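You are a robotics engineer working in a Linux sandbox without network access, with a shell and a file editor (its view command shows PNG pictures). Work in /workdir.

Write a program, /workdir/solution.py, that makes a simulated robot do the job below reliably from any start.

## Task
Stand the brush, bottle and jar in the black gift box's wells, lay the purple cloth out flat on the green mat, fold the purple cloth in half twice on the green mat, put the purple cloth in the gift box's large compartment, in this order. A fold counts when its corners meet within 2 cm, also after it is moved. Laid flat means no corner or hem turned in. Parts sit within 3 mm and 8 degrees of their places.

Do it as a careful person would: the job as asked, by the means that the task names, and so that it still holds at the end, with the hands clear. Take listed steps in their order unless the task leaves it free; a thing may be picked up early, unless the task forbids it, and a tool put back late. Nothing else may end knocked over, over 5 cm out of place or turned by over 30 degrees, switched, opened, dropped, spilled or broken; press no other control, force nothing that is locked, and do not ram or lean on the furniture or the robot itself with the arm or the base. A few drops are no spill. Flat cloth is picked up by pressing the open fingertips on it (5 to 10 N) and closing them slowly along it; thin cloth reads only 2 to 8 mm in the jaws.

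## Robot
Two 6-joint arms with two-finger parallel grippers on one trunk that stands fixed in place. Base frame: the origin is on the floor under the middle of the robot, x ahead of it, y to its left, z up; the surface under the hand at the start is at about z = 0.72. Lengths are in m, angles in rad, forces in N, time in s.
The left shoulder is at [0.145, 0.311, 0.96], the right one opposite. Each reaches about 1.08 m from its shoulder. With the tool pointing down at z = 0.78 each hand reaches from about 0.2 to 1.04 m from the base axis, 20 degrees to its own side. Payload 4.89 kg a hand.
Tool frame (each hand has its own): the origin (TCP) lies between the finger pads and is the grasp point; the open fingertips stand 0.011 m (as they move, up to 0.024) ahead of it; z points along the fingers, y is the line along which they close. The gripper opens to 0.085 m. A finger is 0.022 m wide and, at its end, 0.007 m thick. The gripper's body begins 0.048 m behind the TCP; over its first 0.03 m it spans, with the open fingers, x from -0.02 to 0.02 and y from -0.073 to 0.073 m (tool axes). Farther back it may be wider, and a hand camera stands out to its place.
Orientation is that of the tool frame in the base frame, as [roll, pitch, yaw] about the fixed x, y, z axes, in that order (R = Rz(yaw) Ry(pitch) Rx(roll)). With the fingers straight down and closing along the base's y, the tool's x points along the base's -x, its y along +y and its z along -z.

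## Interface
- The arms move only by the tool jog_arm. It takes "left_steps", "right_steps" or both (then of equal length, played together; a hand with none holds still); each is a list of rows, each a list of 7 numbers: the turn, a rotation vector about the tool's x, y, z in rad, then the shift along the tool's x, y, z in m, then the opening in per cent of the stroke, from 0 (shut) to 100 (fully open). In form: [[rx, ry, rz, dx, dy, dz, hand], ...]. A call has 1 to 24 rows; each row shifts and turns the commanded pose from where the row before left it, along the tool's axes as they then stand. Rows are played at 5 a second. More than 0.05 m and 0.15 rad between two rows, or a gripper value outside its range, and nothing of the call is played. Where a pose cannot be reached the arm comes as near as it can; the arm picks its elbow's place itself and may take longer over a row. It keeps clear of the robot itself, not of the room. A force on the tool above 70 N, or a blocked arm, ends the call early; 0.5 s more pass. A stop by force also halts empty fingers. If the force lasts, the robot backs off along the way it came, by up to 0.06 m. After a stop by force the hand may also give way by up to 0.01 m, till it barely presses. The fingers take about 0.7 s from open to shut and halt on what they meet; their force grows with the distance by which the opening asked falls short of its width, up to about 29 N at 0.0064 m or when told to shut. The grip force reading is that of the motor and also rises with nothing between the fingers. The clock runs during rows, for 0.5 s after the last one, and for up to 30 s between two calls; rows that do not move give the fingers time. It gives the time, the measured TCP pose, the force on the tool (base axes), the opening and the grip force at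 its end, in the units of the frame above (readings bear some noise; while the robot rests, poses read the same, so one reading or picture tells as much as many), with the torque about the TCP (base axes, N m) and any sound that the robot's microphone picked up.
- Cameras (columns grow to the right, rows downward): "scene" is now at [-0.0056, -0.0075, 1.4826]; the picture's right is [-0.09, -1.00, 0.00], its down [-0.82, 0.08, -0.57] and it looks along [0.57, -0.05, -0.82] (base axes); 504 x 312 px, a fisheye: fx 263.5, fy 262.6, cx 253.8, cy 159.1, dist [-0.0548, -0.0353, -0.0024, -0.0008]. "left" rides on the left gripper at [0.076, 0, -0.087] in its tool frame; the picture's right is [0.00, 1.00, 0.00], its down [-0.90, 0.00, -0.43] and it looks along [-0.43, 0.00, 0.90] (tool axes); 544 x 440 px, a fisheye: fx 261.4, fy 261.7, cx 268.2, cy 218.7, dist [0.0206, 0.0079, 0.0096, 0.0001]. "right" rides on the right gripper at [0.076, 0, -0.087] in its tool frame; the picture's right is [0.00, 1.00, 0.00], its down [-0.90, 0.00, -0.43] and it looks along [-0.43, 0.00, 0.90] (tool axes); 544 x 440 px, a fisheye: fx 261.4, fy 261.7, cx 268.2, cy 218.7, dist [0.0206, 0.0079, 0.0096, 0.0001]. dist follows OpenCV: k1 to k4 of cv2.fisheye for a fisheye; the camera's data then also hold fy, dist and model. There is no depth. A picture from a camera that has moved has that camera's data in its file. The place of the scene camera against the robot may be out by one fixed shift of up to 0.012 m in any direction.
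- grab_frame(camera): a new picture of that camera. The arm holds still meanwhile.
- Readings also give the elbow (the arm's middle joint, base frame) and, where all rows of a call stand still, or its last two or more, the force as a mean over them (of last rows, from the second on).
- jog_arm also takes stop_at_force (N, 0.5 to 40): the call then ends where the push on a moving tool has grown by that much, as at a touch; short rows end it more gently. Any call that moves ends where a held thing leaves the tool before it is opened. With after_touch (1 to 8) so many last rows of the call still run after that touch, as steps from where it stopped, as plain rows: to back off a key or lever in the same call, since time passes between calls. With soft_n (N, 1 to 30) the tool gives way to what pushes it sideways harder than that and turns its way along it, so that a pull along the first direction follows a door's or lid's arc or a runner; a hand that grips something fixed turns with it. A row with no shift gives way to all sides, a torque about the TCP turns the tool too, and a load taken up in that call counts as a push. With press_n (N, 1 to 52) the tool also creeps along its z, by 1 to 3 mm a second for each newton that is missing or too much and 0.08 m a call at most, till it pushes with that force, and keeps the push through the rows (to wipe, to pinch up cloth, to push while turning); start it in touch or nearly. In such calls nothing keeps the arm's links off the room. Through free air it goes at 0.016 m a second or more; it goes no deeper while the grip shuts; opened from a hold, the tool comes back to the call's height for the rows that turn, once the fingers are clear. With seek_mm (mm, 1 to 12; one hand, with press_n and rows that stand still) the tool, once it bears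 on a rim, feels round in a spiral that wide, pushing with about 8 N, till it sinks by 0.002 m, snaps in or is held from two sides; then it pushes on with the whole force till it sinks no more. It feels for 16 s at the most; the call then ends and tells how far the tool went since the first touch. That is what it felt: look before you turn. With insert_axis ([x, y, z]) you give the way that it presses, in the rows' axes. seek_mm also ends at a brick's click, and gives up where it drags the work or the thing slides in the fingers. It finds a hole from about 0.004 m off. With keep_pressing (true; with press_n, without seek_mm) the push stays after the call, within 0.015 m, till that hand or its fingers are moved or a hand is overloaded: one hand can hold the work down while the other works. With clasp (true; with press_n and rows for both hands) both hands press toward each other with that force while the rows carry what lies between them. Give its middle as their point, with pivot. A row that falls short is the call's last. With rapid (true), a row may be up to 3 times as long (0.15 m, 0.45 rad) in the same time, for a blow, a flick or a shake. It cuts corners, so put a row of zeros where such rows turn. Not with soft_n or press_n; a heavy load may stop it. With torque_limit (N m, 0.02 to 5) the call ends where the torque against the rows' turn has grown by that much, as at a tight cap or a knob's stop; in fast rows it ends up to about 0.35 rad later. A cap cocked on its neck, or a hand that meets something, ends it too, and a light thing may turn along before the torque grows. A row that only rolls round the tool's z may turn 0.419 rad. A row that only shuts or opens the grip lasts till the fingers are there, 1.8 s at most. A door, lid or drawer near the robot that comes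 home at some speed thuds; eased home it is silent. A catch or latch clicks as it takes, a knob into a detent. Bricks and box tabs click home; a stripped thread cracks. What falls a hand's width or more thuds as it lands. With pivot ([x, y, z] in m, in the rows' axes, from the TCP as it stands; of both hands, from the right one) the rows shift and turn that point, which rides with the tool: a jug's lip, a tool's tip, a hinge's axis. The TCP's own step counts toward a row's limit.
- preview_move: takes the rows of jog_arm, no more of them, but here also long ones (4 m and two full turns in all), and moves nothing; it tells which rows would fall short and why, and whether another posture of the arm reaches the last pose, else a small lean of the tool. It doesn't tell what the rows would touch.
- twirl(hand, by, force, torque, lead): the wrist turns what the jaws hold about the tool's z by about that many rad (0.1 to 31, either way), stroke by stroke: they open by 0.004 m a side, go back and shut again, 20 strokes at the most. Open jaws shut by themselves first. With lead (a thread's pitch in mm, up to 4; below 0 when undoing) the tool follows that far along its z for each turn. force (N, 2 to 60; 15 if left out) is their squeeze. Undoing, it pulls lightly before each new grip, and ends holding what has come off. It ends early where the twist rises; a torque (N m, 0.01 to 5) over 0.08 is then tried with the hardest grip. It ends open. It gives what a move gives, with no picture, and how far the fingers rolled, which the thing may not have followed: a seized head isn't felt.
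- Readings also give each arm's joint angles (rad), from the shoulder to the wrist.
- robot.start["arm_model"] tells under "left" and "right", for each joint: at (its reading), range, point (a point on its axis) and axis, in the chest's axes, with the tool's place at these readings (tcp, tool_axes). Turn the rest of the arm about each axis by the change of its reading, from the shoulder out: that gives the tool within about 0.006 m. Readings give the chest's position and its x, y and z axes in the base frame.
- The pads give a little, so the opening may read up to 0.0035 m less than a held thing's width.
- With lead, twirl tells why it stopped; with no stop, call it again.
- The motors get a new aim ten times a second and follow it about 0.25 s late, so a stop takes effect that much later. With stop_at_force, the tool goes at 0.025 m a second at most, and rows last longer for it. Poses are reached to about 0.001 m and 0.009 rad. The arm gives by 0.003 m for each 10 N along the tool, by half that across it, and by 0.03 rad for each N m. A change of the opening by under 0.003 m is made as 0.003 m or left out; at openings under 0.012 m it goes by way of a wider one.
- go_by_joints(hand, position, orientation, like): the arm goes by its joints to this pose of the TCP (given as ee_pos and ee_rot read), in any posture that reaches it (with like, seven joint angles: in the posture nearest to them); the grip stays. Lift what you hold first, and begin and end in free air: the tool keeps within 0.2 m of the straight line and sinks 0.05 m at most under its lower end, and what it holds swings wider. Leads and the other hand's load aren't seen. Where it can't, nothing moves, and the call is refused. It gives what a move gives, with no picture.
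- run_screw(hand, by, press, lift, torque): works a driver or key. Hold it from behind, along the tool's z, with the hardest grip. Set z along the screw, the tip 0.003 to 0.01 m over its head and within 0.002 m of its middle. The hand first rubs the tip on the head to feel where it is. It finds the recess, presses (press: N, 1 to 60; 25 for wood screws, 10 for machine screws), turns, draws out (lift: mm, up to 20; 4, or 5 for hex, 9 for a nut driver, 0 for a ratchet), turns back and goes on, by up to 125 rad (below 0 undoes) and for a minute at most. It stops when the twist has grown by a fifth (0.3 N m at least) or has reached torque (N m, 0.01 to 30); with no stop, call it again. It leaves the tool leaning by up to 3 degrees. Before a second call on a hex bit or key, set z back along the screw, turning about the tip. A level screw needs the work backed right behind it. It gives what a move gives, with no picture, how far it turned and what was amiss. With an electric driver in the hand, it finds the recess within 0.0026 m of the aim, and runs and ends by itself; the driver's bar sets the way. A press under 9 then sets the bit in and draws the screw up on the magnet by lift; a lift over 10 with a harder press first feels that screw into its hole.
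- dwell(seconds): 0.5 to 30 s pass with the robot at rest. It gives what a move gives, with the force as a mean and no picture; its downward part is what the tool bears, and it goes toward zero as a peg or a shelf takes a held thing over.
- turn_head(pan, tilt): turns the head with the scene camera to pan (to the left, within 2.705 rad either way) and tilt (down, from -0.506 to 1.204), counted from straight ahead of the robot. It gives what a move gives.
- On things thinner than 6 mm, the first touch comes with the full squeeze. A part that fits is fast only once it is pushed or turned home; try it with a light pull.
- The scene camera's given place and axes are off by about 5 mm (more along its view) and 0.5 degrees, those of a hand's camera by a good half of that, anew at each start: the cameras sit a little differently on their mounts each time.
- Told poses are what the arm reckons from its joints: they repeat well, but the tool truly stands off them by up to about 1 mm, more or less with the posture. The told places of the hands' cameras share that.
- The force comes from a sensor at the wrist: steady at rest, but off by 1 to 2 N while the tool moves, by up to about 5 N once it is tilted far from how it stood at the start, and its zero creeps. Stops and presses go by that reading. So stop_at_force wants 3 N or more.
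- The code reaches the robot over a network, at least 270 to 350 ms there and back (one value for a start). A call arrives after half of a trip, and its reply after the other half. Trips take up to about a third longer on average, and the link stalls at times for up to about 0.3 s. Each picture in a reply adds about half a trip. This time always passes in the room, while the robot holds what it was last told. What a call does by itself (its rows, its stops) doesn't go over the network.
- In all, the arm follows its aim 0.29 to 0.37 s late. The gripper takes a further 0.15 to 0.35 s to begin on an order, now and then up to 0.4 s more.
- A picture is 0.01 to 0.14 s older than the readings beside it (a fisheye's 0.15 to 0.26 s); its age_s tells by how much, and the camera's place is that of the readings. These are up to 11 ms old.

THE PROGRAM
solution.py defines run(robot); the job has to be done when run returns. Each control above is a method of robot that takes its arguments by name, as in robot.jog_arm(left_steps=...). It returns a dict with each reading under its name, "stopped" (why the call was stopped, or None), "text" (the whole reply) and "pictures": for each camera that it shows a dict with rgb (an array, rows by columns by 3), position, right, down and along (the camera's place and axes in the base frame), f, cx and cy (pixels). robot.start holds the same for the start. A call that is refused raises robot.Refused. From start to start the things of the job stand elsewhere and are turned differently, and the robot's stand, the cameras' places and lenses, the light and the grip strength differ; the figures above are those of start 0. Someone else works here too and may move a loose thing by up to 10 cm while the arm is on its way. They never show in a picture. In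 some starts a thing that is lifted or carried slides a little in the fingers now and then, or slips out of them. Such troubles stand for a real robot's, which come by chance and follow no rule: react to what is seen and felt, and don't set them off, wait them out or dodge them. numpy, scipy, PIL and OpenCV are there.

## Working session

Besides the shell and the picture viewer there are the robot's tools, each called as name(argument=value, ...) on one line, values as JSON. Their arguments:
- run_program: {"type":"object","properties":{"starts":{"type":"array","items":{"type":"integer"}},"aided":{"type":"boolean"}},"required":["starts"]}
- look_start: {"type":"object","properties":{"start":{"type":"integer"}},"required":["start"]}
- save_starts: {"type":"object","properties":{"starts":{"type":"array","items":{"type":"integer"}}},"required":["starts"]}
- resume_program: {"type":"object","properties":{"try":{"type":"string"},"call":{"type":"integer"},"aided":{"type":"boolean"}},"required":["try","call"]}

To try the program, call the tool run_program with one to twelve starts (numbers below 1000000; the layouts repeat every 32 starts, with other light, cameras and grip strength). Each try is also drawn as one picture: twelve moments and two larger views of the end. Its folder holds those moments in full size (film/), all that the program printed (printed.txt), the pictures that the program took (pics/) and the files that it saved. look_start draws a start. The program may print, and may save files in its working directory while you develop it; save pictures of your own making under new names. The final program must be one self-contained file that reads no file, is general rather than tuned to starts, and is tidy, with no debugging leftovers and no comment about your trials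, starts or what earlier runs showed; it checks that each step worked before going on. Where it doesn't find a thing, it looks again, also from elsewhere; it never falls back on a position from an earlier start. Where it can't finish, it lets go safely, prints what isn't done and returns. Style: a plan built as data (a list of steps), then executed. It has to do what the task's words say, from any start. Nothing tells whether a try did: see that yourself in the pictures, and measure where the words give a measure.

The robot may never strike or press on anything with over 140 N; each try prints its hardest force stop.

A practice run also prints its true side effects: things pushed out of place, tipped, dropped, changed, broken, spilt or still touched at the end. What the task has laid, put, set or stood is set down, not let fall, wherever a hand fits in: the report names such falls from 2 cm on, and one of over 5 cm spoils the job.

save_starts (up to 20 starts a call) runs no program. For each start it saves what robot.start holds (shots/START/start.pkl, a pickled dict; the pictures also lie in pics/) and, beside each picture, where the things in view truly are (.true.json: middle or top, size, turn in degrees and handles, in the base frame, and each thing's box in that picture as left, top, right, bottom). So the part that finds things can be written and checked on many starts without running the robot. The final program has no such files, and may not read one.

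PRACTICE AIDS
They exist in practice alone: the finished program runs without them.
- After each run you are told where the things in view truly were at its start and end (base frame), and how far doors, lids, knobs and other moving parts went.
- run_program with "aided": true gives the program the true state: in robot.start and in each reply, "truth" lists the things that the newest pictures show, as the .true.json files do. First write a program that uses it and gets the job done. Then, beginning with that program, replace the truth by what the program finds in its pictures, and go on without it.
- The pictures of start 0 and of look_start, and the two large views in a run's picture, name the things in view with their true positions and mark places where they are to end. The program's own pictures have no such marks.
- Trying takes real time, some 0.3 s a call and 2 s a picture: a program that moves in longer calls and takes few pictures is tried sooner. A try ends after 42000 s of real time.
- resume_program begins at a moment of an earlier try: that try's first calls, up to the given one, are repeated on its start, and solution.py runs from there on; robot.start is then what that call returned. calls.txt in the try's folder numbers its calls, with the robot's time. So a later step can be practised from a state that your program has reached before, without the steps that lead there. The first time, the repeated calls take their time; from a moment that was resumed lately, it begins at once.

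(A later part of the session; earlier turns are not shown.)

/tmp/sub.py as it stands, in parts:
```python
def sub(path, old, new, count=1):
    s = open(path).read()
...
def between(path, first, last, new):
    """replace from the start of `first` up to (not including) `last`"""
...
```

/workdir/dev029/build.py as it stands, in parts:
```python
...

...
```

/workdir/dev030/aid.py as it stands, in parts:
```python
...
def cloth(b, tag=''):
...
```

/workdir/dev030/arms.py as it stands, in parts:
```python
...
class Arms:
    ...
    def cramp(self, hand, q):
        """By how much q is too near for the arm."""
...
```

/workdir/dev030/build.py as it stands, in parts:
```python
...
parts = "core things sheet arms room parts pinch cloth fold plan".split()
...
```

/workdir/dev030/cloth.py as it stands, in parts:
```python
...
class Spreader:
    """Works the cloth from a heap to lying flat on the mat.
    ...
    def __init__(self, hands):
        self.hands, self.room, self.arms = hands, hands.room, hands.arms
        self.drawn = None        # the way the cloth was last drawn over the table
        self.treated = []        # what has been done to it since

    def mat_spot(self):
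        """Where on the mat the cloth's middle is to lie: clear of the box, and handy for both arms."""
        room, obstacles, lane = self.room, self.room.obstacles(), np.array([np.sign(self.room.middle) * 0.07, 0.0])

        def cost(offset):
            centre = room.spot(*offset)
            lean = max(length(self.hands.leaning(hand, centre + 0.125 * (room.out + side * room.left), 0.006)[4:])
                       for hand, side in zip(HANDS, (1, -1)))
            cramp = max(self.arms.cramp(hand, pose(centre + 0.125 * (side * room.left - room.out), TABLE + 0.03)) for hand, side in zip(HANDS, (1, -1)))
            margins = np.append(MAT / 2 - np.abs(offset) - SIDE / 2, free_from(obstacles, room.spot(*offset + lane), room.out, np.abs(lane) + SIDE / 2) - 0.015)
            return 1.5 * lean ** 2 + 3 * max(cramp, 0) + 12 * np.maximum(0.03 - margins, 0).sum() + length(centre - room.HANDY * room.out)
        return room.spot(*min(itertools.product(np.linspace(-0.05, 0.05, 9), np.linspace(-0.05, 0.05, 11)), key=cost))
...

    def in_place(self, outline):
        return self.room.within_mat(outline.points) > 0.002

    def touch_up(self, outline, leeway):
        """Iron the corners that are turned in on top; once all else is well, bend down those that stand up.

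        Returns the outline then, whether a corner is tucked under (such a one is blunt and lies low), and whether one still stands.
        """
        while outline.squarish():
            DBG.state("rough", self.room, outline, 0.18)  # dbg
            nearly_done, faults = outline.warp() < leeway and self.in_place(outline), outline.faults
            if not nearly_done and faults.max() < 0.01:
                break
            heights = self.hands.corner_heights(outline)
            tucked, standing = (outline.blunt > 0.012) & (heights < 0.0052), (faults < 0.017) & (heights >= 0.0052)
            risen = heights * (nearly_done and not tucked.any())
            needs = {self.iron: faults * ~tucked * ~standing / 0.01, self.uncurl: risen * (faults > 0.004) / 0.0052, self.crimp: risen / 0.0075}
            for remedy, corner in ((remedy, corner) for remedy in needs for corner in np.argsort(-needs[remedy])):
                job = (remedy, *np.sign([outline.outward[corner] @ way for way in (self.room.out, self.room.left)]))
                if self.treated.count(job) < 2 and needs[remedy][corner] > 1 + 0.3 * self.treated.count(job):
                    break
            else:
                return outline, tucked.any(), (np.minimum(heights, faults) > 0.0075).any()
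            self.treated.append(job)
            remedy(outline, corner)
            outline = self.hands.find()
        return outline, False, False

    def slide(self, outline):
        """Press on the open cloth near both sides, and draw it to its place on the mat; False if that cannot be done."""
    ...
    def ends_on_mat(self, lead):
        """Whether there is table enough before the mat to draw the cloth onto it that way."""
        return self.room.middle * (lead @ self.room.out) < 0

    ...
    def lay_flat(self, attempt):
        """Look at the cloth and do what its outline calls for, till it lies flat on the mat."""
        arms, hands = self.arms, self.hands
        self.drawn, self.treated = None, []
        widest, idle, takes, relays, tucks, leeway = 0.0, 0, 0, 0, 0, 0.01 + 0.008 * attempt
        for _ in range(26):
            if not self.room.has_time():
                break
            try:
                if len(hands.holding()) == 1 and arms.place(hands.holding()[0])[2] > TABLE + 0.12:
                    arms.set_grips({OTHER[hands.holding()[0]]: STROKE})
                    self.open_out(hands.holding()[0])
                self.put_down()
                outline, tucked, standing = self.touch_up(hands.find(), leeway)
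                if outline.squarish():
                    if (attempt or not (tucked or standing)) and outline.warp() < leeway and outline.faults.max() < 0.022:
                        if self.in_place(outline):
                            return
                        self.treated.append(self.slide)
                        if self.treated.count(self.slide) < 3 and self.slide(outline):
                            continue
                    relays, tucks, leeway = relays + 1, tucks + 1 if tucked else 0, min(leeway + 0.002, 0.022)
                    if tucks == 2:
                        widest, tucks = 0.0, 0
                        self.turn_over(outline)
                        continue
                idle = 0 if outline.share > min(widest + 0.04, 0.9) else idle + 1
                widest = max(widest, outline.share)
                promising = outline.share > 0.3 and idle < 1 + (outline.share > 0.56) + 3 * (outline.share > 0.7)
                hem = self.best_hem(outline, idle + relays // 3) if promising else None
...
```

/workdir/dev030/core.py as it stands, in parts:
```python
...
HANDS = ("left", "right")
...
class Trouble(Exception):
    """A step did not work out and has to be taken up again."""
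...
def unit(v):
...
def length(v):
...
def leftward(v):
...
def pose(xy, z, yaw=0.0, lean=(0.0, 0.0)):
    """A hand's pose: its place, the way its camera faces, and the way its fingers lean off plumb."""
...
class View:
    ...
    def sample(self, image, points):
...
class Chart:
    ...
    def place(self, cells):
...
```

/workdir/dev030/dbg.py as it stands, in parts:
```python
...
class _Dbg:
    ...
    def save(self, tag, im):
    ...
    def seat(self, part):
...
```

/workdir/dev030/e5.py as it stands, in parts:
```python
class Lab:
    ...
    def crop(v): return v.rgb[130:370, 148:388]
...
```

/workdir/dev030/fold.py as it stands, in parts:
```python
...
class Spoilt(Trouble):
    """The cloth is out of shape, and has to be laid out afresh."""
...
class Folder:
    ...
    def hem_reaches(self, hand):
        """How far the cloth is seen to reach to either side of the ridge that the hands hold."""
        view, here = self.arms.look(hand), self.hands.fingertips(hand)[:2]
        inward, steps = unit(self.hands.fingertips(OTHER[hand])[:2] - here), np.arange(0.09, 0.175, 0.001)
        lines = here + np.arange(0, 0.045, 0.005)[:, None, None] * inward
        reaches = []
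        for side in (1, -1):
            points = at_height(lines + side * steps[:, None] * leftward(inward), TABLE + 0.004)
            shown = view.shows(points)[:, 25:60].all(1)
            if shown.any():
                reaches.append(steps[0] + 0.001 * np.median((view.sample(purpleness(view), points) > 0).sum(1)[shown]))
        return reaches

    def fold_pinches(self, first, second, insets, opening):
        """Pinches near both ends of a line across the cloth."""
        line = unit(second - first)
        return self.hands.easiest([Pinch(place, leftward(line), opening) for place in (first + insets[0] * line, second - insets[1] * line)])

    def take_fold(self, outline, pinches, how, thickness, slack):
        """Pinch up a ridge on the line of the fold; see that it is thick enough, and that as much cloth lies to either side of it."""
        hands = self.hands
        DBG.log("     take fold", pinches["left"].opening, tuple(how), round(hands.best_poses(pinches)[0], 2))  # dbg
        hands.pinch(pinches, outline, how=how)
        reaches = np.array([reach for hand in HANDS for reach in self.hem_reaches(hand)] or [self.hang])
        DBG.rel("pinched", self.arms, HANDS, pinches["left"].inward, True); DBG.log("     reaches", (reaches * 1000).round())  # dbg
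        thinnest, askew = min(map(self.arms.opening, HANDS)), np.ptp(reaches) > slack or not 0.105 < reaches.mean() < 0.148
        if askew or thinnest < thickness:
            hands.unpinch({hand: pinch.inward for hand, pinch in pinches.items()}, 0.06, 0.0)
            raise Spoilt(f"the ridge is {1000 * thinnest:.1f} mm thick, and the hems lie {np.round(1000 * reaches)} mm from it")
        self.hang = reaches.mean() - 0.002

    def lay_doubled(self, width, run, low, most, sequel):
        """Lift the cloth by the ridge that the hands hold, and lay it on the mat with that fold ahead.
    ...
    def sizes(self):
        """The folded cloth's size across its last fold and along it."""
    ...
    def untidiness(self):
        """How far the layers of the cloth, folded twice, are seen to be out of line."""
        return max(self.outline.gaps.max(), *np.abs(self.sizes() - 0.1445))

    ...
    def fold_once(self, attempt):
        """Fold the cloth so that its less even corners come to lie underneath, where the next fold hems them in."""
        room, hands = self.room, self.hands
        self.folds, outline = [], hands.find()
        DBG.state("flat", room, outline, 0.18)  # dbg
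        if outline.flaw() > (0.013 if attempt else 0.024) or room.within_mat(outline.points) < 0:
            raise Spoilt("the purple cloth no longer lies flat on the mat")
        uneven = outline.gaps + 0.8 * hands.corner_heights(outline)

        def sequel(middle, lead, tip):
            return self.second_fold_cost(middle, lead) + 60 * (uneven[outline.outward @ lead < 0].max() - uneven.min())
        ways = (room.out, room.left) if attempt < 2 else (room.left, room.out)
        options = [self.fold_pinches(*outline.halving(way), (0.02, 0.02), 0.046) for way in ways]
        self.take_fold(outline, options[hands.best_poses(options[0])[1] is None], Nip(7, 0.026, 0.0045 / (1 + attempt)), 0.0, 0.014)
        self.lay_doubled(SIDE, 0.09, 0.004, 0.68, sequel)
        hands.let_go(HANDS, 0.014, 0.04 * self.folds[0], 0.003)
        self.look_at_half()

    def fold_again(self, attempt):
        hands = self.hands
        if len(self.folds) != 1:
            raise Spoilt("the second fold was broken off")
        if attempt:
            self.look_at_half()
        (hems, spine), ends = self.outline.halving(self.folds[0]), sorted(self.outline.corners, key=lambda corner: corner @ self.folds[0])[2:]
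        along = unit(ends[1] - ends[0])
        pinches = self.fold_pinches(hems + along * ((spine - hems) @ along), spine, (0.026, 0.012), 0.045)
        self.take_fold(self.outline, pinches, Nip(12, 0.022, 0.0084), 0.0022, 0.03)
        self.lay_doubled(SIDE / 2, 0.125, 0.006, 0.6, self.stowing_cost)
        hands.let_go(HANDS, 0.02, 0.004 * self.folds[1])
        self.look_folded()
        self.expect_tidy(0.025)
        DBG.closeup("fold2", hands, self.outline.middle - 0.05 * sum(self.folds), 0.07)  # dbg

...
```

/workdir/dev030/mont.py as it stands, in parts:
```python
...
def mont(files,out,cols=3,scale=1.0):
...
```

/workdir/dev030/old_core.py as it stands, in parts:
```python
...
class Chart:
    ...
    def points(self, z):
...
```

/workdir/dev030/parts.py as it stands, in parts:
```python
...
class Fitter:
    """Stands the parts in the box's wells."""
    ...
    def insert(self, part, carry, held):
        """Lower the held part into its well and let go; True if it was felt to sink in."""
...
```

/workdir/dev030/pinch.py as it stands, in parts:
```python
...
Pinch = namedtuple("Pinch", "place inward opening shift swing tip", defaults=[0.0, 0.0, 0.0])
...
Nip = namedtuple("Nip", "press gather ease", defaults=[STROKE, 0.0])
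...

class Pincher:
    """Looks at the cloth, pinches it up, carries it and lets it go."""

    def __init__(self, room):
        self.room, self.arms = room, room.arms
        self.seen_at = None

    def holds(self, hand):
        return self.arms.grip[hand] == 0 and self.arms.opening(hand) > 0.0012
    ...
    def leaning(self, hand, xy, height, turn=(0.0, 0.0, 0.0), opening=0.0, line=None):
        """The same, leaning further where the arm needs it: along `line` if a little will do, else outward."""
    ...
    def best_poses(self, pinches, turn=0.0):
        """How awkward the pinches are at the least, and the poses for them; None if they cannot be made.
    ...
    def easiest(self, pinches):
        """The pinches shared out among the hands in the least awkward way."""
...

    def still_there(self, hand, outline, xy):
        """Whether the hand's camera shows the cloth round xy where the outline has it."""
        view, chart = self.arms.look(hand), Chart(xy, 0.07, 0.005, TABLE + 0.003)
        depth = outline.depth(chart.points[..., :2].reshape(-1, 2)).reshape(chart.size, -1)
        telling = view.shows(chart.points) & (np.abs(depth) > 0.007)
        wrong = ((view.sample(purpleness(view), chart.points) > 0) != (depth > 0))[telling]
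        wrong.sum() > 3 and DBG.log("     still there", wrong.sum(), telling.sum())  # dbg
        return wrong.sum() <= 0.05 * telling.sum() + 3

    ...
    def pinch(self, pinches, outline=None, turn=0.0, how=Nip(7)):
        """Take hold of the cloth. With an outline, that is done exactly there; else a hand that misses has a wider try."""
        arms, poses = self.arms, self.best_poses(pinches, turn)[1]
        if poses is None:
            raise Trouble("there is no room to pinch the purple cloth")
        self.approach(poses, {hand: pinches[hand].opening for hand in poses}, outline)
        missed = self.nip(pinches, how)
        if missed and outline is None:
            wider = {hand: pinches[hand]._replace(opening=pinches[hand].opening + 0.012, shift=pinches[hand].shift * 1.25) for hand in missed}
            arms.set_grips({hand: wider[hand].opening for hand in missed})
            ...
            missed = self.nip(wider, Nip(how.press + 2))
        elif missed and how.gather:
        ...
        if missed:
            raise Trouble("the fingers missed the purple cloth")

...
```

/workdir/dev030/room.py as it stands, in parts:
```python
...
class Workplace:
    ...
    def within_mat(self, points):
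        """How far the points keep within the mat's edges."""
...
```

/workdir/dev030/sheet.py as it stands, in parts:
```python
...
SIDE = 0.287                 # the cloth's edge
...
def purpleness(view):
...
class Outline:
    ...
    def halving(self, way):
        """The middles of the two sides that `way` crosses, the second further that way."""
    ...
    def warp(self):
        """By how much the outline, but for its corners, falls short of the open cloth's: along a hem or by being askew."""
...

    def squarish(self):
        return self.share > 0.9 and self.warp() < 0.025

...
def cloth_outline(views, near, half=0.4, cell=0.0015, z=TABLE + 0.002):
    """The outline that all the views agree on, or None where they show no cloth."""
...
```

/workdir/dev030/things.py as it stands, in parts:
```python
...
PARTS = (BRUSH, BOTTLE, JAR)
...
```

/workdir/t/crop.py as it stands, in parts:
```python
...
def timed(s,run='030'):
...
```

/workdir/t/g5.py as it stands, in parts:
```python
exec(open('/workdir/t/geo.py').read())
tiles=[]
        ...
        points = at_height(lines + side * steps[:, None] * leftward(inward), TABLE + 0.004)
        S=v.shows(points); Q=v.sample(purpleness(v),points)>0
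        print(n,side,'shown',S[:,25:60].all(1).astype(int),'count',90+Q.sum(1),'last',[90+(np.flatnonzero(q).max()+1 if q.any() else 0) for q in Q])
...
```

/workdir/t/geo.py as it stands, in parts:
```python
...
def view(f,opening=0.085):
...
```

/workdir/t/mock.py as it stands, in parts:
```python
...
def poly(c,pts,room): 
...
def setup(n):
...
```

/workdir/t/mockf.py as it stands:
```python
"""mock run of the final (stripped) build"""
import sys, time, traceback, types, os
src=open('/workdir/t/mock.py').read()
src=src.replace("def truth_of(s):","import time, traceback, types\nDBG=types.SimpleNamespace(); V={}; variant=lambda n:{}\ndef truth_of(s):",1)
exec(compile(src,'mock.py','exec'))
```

```bash
cd /workdir; cat > t/ed31.py <<'EOF'
import sys; sys.path.insert(0,'/workdir/t')
from sub import sub, between
F='/workdir/dev/fold.py'; C='/workdir/dev/cloth.py'; P='/workdir/dev/pinch.py'; S='/workdir/dev/sheet.py'
# 1
sub(F,"(view.sample(purpleness(view), points) > 0).sum(1)[shown]","(view.sample(purpleness(view), points) > -0.2).sum(1)[shown]")
# 2
between(F,"    def fold_pinches(","    def take_fold(","")
sub(P,"    def still_there(self, hand, outline, xy):",'''    def ridge_pinches(self, first, second, insets=(0.02, 0.02), opening=0.046):
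        """Pinches near both ends of a line across the cloth."""
        line = unit(second - first)
        return self.easiest([Pinch(place, leftward(line), opening) for place in (first + insets[0] * line, second - insets[1] * line)])

    def still_there(self, hand, outline, xy):''')
between(F,"        ways = (room.out, room.left) if attempt","        self.lay_doubled(SIDE, 0.09","""        self.take_fold(outline, hands.ridge_pinches(*outline.halving(room.out)), Nip(7, 0.026, 0.0045 / (1 + attempt)), 0.0, 0.014)
""")
sub(F,"pinches = self.fold_pinches(hems","pinches = hands.ridge_pinches(hems")
sub(C,"""    def in_place(self, outline):
        return self.room.within_mat(outline.points) > 0.002
""",'''    def in_place(self, outline):
        """Whether the cloth lies on the mat, and where both hands can get at it to fold it."""
        room, hands = self.room, self.hands
        return room.within_mat(outline.points) > 0.002 and hands.best_poses(hands.ridge_pinches(*outline.halving(room.out)))[0] < 1.7
''')
# 4
sub(P,"class Pincher:",'''class Missed(Trouble):
    """The fingers have shut without the cloth between them."""


class Pincher:''')
sub(P,'raise Trouble("the fingers missed the purple cloth")','raise Missed("the fingers missed the purple cloth")')
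sub(F,"""        self.take_fold(self.outline, pinches, Nip(12, 0.022, 0.0084), 0.0022, 0.03)
""","""        try:
            self.take_fold(self.outline, pinches, Nip(12, 0.022, 0.0084), 0.0022, 0.03)
        except Missed:
            raise Spoilt("the fingers missed the purple cloth, and may have shifted its upper layer") from None
""")
# 5
sub(S,"    def squarish(self):",'''    def raggedness(self):
        """How far the outline keeps from the corners of its four straight sides, or is dented."""
        ways = (np.roll(self.corners, -1, 0) - self.corners) / self.sides[:, None]
        offsets = self.points[:, None] - self.corners
        dents = np.abs(offsets[..., 0] * ways[:, 1] - offsets[..., 1] * ways[:, 0]).min(1)
        return max(np.linalg.norm(offsets, axis=2).min(0).max(), dents.max())

    def squarish(self):''')
sub(F,"return max(self.outline.gaps.max(), *np.abs(self.sizes() - 0.1445))","return max(1.3 * self.outline.raggedness(), *np.abs(self.sizes() - 0.1445))")
EOF
python t/ed31.py && python dev/build.py && cat > t/g6.py <<'EOF'
exec(open('/workdir/t/geo.py').read())
for s in (200,201,202,203,204,205,206,207,209,210):
    A=crop.timed(s); L=open(f'/workdir/runs/030_start{s}/printed.txt').read().split('\n'); out=[]
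    for key,z in (('half again: done',0.725),('layers of the purple cloth: done',0.725),('large compartment: done',0.737)):
        t=[float(l.split()[0]) for l in L if key in l][-1]
        V2=[view(f) for tt,f in A if tt<=t+0.6][-2:]
        o=cloth_outline(V2,V2[0].place[:2],z=z); out.append(round(1300*o.raggedness(),1))
    print(s,out)
EOF
python t/g6.py; sed -i 's/purpleness(v),points)>0/purpleness(v),points)>-0.2/' t/g5.py; python t/g5.py; grep -n "BOX\b\|BOX_WALL\|COMPARTMENT\|^MAT\|^BOARD\|^TABLE" dev/core.py dev/things.py | head -20
```

```text
2301 lines
200 [np.float64(17.1), np.float64(22.0), np.float64(22.9)]
201 [np.float64(38.9), np.float64(8.1), np.float64(2.7)]
202 [np.float64(3.7), np.float64(5.0), np.float64(7.5)]
203 [np.float64(5.2), np.float64(5.9), np.float64(8.2)]
204 [np.float64(4.3), np.float64(2.5), np.float64(3.7)]
205 [np.float64(5.6), np.float64(5.4), np.float64(6.4)]
206 [np.float64(9.4), np.float64(9.6), np.float64(5.6)]
207 [np.float64(9.6), np.float64(9.7), np.float64(8.6)]
209 [np.float64(9.9), np.float64(8.9), np.float64(11.3)]
210 [np.float64(5.2), np.float64(8.9), np.float64(14.6)]
730 1 shown [1 1 1 1 1 1 1 1 1] count [122 121 121 121 121 121 122 122 122] last [np.int64(122), np.int64(121), np.int64(121), np.int64(121), np.int64(121), np.int64(121), np.int64(122), np.int64(122), np.int64(122)]
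730 -1 shown [1 1 1 1 1 1 1 1 1] count [115 116 119 122 125 128 131 133 132] last [np.int64(115), np.int64(116), np.int64(119), np.int64(122), np.int64(125), np.int64(128), np.int64(131), np.int64(133), np.int64(132)]
731 1 shown [1 1 1 1 1 1 1 1 1] count [135 138 140 140 140 139 137 135 134] last [np.int64(135), np.int64(138), np.int64(140), np.int64(140), np.int64(140), np.int64(139), np.int64(137), np.int64(135), np.int64(134)]
731 -1 shown [1 1 1 1 1 1 1 1 1] count [129 128 127 126 126 127 129 134 137] last [np.int64(129), np.int64(128), np.int64(127), np.int64(126), np.int64(126), np.int64(127), np.int64(129), np.int64(134), np.int64(137)]
782 1 shown [1 1 1 1 1 1 1 1 1] count [110 110 110 110 110 111 111 111 111] last [np.int64(110), np.int64(110), np.int64(110), np.int64(110), np.int64(110), np.int64(111), np.int64(111), np.int64(111), np.int64(111)]
782 -1 shown [1 1 1 1 1 1 1 1 1] count [123 123 124 126 129 133 136 140 144] last [np.int64(123), np.int64(123), np.int64(124), np.int64(126), np.int64(129), np.int64(133), np.int64(136), np.int64(140), np.int64(144)]
783 1 shown [1 1 1 1 1 1 1 1 1] count [132 133 136 139 139 136 134 134 135] last [np.int64(132), np.int64(133), np.int64(136), np.int64(139), np.int64(139), np.int64(136), np.int64(134), np.int64(134), np.int64(135)]
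783 -1 shown [1 1 1 1 1 1 1 1 1] count [126 125 125 124 123 124 126 130 133] last [np.int64(126), np.int64(125), np.int64(125), np.int64(124), np.int64(123), np.int64(124), np.int64(126), np.int64(130), np.int64(133)]
dev/core.py:14:TABLE = 0.72
dev/things.py:4:MAT = np.array([0.42, 0.44])     # its depth, and its width toward the gift box
dev/things.py:5:MAT_GREEN = np.array([-0.6, -0.26])
dev/things.py:57:BOX = np.array([0.29, 0.2, 0.03])
dev/things.py:58:BOARD = np.array([0.31, 0.34, 0.008])    # the box stands on a board
dev/things.py:59:BOX_WALL, BOX_FLOOR, WELL_FLOOR, INSERT_TOP = 0.003, 0.004, 0.008, 0.016
dev/things.py:60:COMPARTMENT = np.array([-0.045, 0.0, BOX_FLOOR])
dev/things.py:81:    outer, inner = oblong(BOX[:2] - 0.002, 0.008), oblong(BOX[:2] - 2 * BOX_WALL, 0.008)
dev/things.py:83:    edges = [(outer[0], BOX[2], -outer[1]), (inner[0], BOX[2], inner[1])]
dev/things.py:100:        beyond = np.maximum(np.abs(u) - BOX[0] / 2, np.abs(v) - BOX[1] / 2)
```

```bash
cd /workdir; python t/g3.py | head -9; cat > t/g7.py <<'EOF'
exec(open('/workdir/t/geo.py').read())
F=[]
for s,ts in ((201,(1080,1651,1694)),(206,(1066,1640,1682)),(210,(1323,1772,1815)),(211,(2027,))):
    A=crop.timed(s)
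    for t in ts: F+=[f for tt,f in A if tt<=t+0.6][-2:]
crop.mont(F,6,260)
EOF
python t/g7.py
```

```text
200 half a gaps 11.7 near 13.2 blunt  1.6 in 11.4 out  9.2 notch  8.0 sides [150. 143. 145. 152.]
200 layers gaps 14.0 near 16.9 blunt -0.6 in 15.6 out  6.9 notch  8.8 sides [154. 155. 150. 148.]
200 large  gaps 14.4 near 17.6 blunt  3.4 in 15.2 out  5.7 notch  9.3 sides [157. 160. 154. 146.]
201 half a gaps 21.0 near 21.0 blunt  8.1 in 11.1 out 44.7 notch 16.8 sides [136.  92. 150.  82.]
201 layers gaps  6.0 near  6.2 blunt  1.8 in  4.2 out  1.6 notch  2.1 sides [143. 145. 145. 145.]
201 large  gaps  1.9 near  2.1 blunt -2.5 in  1.6 out  2.0 notch  1.9 sides [148. 151. 150. 147.]
202 half a gaps  1.9 near  1.9 blunt -0.9 in  1.2 out  2.8 notch  2.8 sides [141. 147. 144. 148.]
202 layers gaps  3.6 near  3.9 blunt -2.4 in  2.5 out  2.3 notch  2.8 sides [139. 148. 143. 147.]
202 large  gaps  5.8 near  5.8 blunt  1.8 in  3.7 out  3.2 notch  4.2 sides [143. 146. 150. 144.]
```

View /workdir/v/a.png

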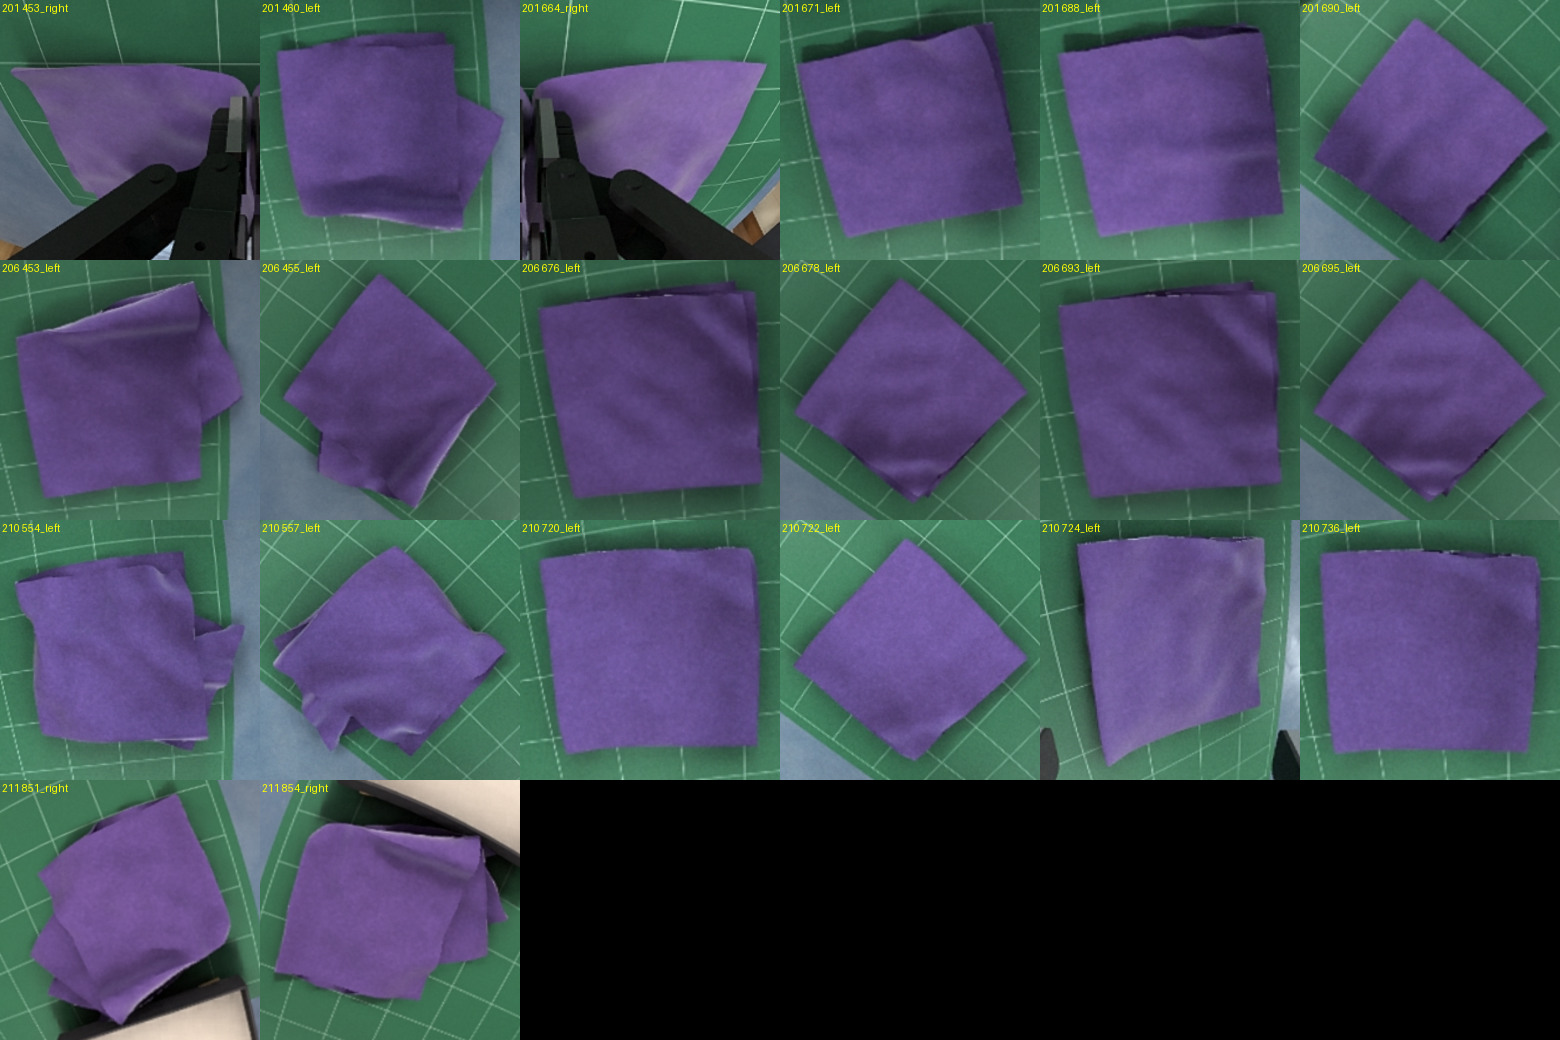

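```bash
cd /workdir; ls runs/030_start201; head -3 runs/030_start201/calls.txt; awk '$2>1019 && $2<1081' runs/030_start201/calls.txt | cut -c1-220 | head -40; cat runs/030_start201/pics/453_right.json; echo; grep -h "take fold 0.045" -A9 runs/02[5-8]_start*/log.txt | grep -E "nip|FOLDED2|hanging" | head -60 | cut -c1-200
```

```text
calls.txt
film
film.png
pics
printed.txt
solution.py
1 3.5 s jog_arm
2 5.3 s turn_head
3 5.6 s grab_frame
390 1019.8 s jog_arm
391 1020.2 s grab_frame
392 1027.2 s jog_arm
393 1027.6 s grab_frame
394 1028.1 s grab_frame
395 1030.1 s jog_arm
396 1031.9 s jog_arm
397 1033.7 s jog_arm
398 1038.7 s jog_arm
399 1048.0 s jog_arm
400 1049.5 s jog_arm
401 1049.9 s grab_frame
402 1050.4 s grab_frame
403 1058.2 s jog_arm
404 1062.7 s jog_arm
405 1065.4 s jog_arm
406 1067.0 s jog_arm
407 1072.9 s jog_arm
408 1074.2 s jog_arm
409 1074.6 s grab_frame
410 1080.4 s jog_arm
411 1080.8 s grab_frame
{"position": [0.4753, -0.0195, 0.8383], "right": [-1.0, -0.0005, -0.0024], "down": [-0.0018, 0.8293, 0.5588], "along": [0.0016, 0.5588, -0.8293], "f": 261.4, "cx": 268.2, "cy": 218.7, "fy": 261.7, "dist": [0.0206, 0.0079, 0.0096, 0.0001], "model": "fisheye", "age_s": 0.23}
```

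```bash
cd /workdir; ls runs | sed 's/_start.*//' | sort | uniq -c | tr '\n' ' '; echo; ls runs/028_start147 runs/026_start* | head -30; for f in runs/02[3-8]_start*/log.txt runs/02[3-8]_start*/files/log.txt; do [ -f $f ] && grep -A14 "take fold 0.045" $f | grep -E "take fold|nip|press|shut|FOLDED2|hanging |reaches" | cut -c1-230 | sed "s|^|${f:5:12} |"; done | head -120
```

```text
      1 004       1 005       6 006       8 007       1 008      12 009      12 010       8 011      12 012      12 013       1 014       1 015      12 016       2 017      12 018      12 019      12 020      12 021      12 022      12 023      12 024      12 025      12 026       4 027       2 028       2 029      12 030 
runs/026_start160:
d

runs/026_start162:
d

runs/026_start165:
d

runs/026_start166:
d

runs/026_start167:
d

runs/026_start169:
d

runs/026_start171:
d

runs/026_start173:
d

runs/026_start176:
d

runs/026_start179:
d
```

```bash
cd /workdir; cat > t/g8.py <<'EOF'
exec(open('/workdir/t/geo.py').read())
from PIL import ImageDraw
T=[]
for s in (201,206,210,211,202,203,204,205,207,209):
    A=crop.timed(s); L=open(f'/workdir/runs/030_start{s}/printed.txt').read().split('\n')
    for l in L:
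        if 'half again: done' in l or 'again: the corners' in l:
            t=float(l.split()[0]); F=[f for tt,f in A if tt<=t+0.6][-7:]
            low=[f for f in F if view(f).place[2]<0.87 and 'scene' not in f]
            low=[f for f in F if abs(view(f).place[2]-0.845)<0.025][-2:]
            for f in low:
                im=Image.open(f).convert('RGB').crop((60,60,484,340)).resize((318,210)); ImageDraw.Draw(im).text((2,2),'%d %s %s'%(s,os.path.basename(f)[:-4],'BAD' if 'corners' in l else 'ok'),fill=(255,255,0)); T.append(im)
W=Image.new('RGB',(318*6,210*((len(T)+5)//6)))
for k,im in enumerate(T): W.paste(im,(k%6*318,k//6*210))
W.save('/workdir/v/a.png'); print(len(T))
EOF
python t/g8.py
```

```text
26
```

View /workdir/v/a.png

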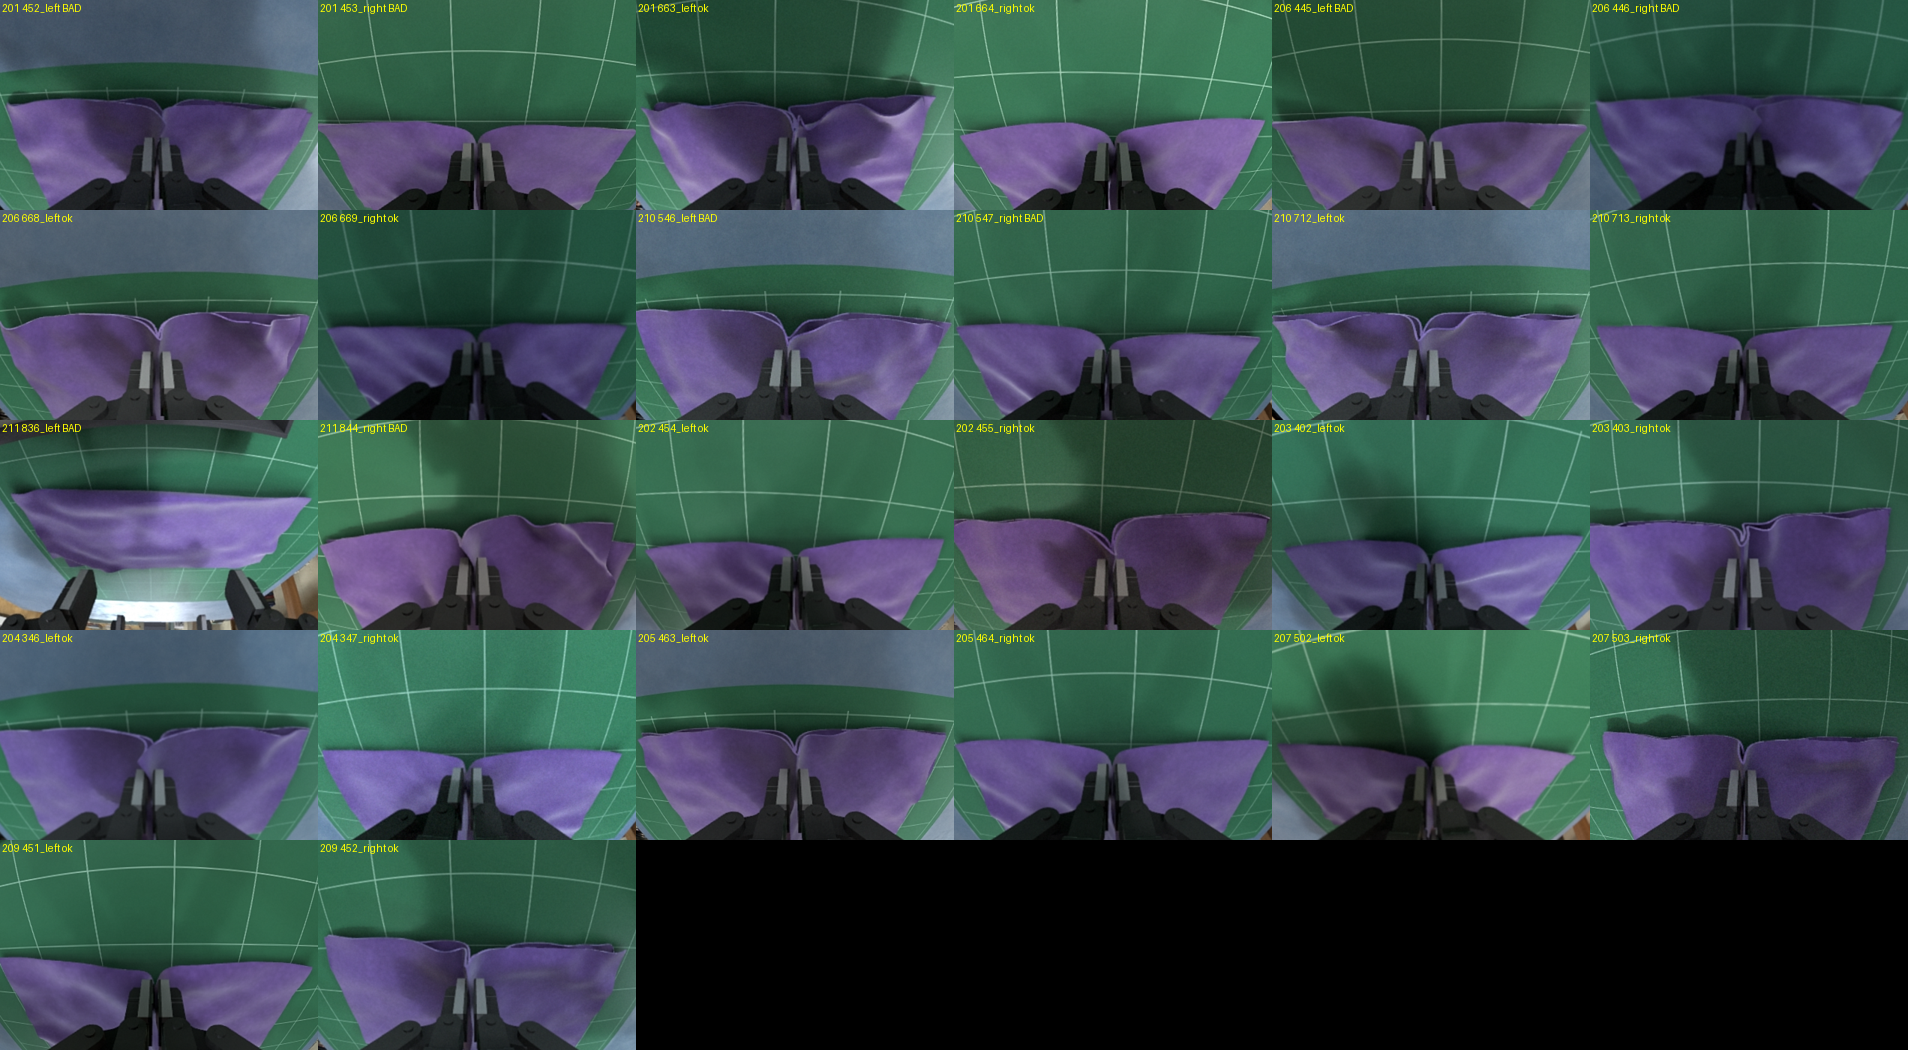

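```bash
cd /workdir; cat > t/ed32.py <<'EOF'
import sys; sys.path.insert(0,'/workdir/t')
from sub import sub, between
F='/workdir/dev/fold.py'; C='/workdir/dev/cloth.py'
sub(C,"""        self.treated = []        # what has been done to it since
""",'''        self.treated = []        # what has been done to it since
        self.sliding = False     # whether it is to be put in order on the free table, and only then slid onto the mat

    def lean_at(self, centre):
        """How far the hands have to lean to reach the far corners of the cloth, with its middle there."""
        return max(length(self.hands.leaning(hand, centre + 0.125 * (self.room.out + side * self.room.left), 0.006)[4:])
                   for hand, side in zip(HANDS, (1, -1)))
''')
between(C,"            lean = max(length(self.hands.leaning(hand, centre + 0.125 * (room.out","            cramp = max(self.arms.cramp(hand, pose(centre + 0.125","")
sub(C,"return 1.5 * lean ** 2 + 3 * max(cramp, 0) + 12 * np.maximum(0.03 - margins, 0).sum() + length(centre - room.HANDY * room.out)",
 "return 1.5 * self.lean_at(centre) ** 2 + 3 * max(cramp, 0) + 12 * np.maximum(0.03 - margins, 0).sum() + length(centre - room.HANDY * room.out)")
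sub(C,"outline.warp() < leeway and self.in_place(outline), outline.faults","outline.warp() < leeway and (self.sliding or self.in_place(outline)), outline.faults")
sub(C,'''        """Whether there is table enough before the mat to draw the cloth onto it that way."""
        return self.room.middle * (lead @ self.room.out) < 0''','''        """Whether the cloth is to be drawn straight onto the mat that way, which takes table enough before it."""
        return self.room.middle * (lead @ self.room.out) < 0 and not self.sliding''')
sub(C,"""        self.drawn, self.treated = None, []
        widest,""","""        self.drawn, self.treated, far_off = None, [], self.lean_at(self.mat_spot()) > 0.5
        self.sliding = far_off
        widest,""")
sub(C,"""                        if self.treated.count(self.slide) < 3 and self.slide(outline):
                            continue
""","""                        if self.treated.count(self.slide) < 5 and self.slide(outline):
                            continue
                        self.sliding = far_off and not self.sliding
""")
EOF
python t/ed32.py && python dev/build.py && cat > t/g9.py <<'EOF'
exec(open('/workdir/t/geo.py').read())
for n in range(32):
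    T,r,room=setup(n); H=Pincher(room); S=Spreader(H)
    for p in PARTS: room.parts[p.name]=Fitter(room).seat(p)
    h=SIDE/2; sq=[(h,h),(-h,h),(-h,-h),(h,-h)]; spot=S.mat_spot()
    costs=[H.best_poses(H.ridge_pinches(*poly(spot+d*room.out,sq,room).halving(room.out)))[0] for d in (-0.02,0,0.02,0.04,0.06)]
    print(n,'lean %.2f'%S.lean_at(spot),'spot',((spot-room.mat)@np.c_[room.out,room.to_box]).round(3),np.round(costs,2))
EOF
python t/g9.py
```

```text
2307 lines
0 lean 0.14 spot [-0.037  0.04 ] [0.36 0.36 0.36 0.36 0.36]
1 lean 0.30 spot [-0.037  0.02 ] [0.4  0.45 0.4  0.52 0.71]
2 lean 0.46 spot [-0.037  0.03 ] [0.39 0.51 0.8   inf  inf]
3 lean 0.28 spot [-0.037  0.03 ] [0.37 0.39 0.44 0.46 0.55]
4 lean 0.00 spot [0.038 0.01 ] [0.18 0.17 0.17 0.16 0.16]
5 lean 0.24 spot [-0.037  0.04 ] [0.37 0.37 0.39 0.38 0.5 ]
6 lean 0.00 spot [ 0.025 -0.04 ] [0.18 0.18 0.17 0.16 0.16]
7 lean 0.00 spot [0.038 0.01 ] [0.18 0.17 0.17 0.16 0.16]
8 lean 0.04 spot [-0.037  0.04 ] [0.34 0.34 0.34 0.34 0.34]
9 lean 0.00 spot [ 0.038 -0.01 ] [0.18 0.17 0.17 0.16 0.16]
10 lean 0.04 spot [-0.037  0.04 ] [0.34 0.34 0.34 0.34 0.34]
11 lean 0.40 spot [-0.037  0.05 ] [0.37 0.37 0.49 0.97  inf]
12 lean 0.00 spot [0.038 0.01 ] [0.18 0.17 0.17 0.16 0.16]
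13 lean 0.00 spot [ 0.038 -0.01 ] [0.18 0.17 0.17 0.16 0.16]
14 lean 0.00 spot [0.038 0.01 ] [0.18 0.17 0.17 0.16 0.16]
15 lean 0.46 spot [-0.037 -0.02 ] [0.39 0.51 0.8   inf  inf]
16 lean 0.54 spot [-0.037  0.04 ] [0.74 0.82 0.83 1.12  inf]
17 lean 0.22 spot [-0.037 -0.   ] [0.37 0.37 0.37 0.38 0.43]
18 lean 0.00 spot [0.038 0.01 ] [0.18 0.17 0.17 0.16 0.16]
19 lean 0.70 spot [-0.05 -0.  ] [0.88 0.94 1.39  inf  inf]
20 lean 0.22 spot [-0.037 -0.05 ] [0.37 0.37 0.37 0.38 0.43]
21 lean 0.00 spot [0.038 0.01 ] [0.18 0.17 0.17 0.16 0.16]
22 lean 0.04 spot [-0.037  0.04 ] [0.34 0.34 0.34 0.34 0.34]
23 lean 0.58 spot [-0.037  0.03 ] [0.77 0.74 0.85  inf  inf]
24 lean 0.30 spot [-0.037  0.04 ] [0.36 0.36 0.35 0.38 0.55]
25 lean 0.00 spot [ 0.038 -0.04 ] [0.16 0.16 0.15 0.15 0.14]
26 lean 0.24 spot [-0.037  0.04 ] [0.37 0.37 0.39 0.38 0.5 ]
27 lean 0.04 spot [-0.037  0.04 ] [0.34 0.34 0.34 0.34 0.34]
28 lean 0.60 spot [-0.037  0.04 ] [0.66 0.94  inf  inf  inf]
29 lean 0.24 spot [-0.037  0.04 ] [0.37 0.37 0.39 0.38 0.5 ]
30 lean 0.48 spot [-0.037  0.01 ] [0.74 0.76 0.89 0.97 1.33]
31 lean 0.00 spot [ 0.025 -0.04 ] [0.19 0.18 0.18 0.17 0.17]
```

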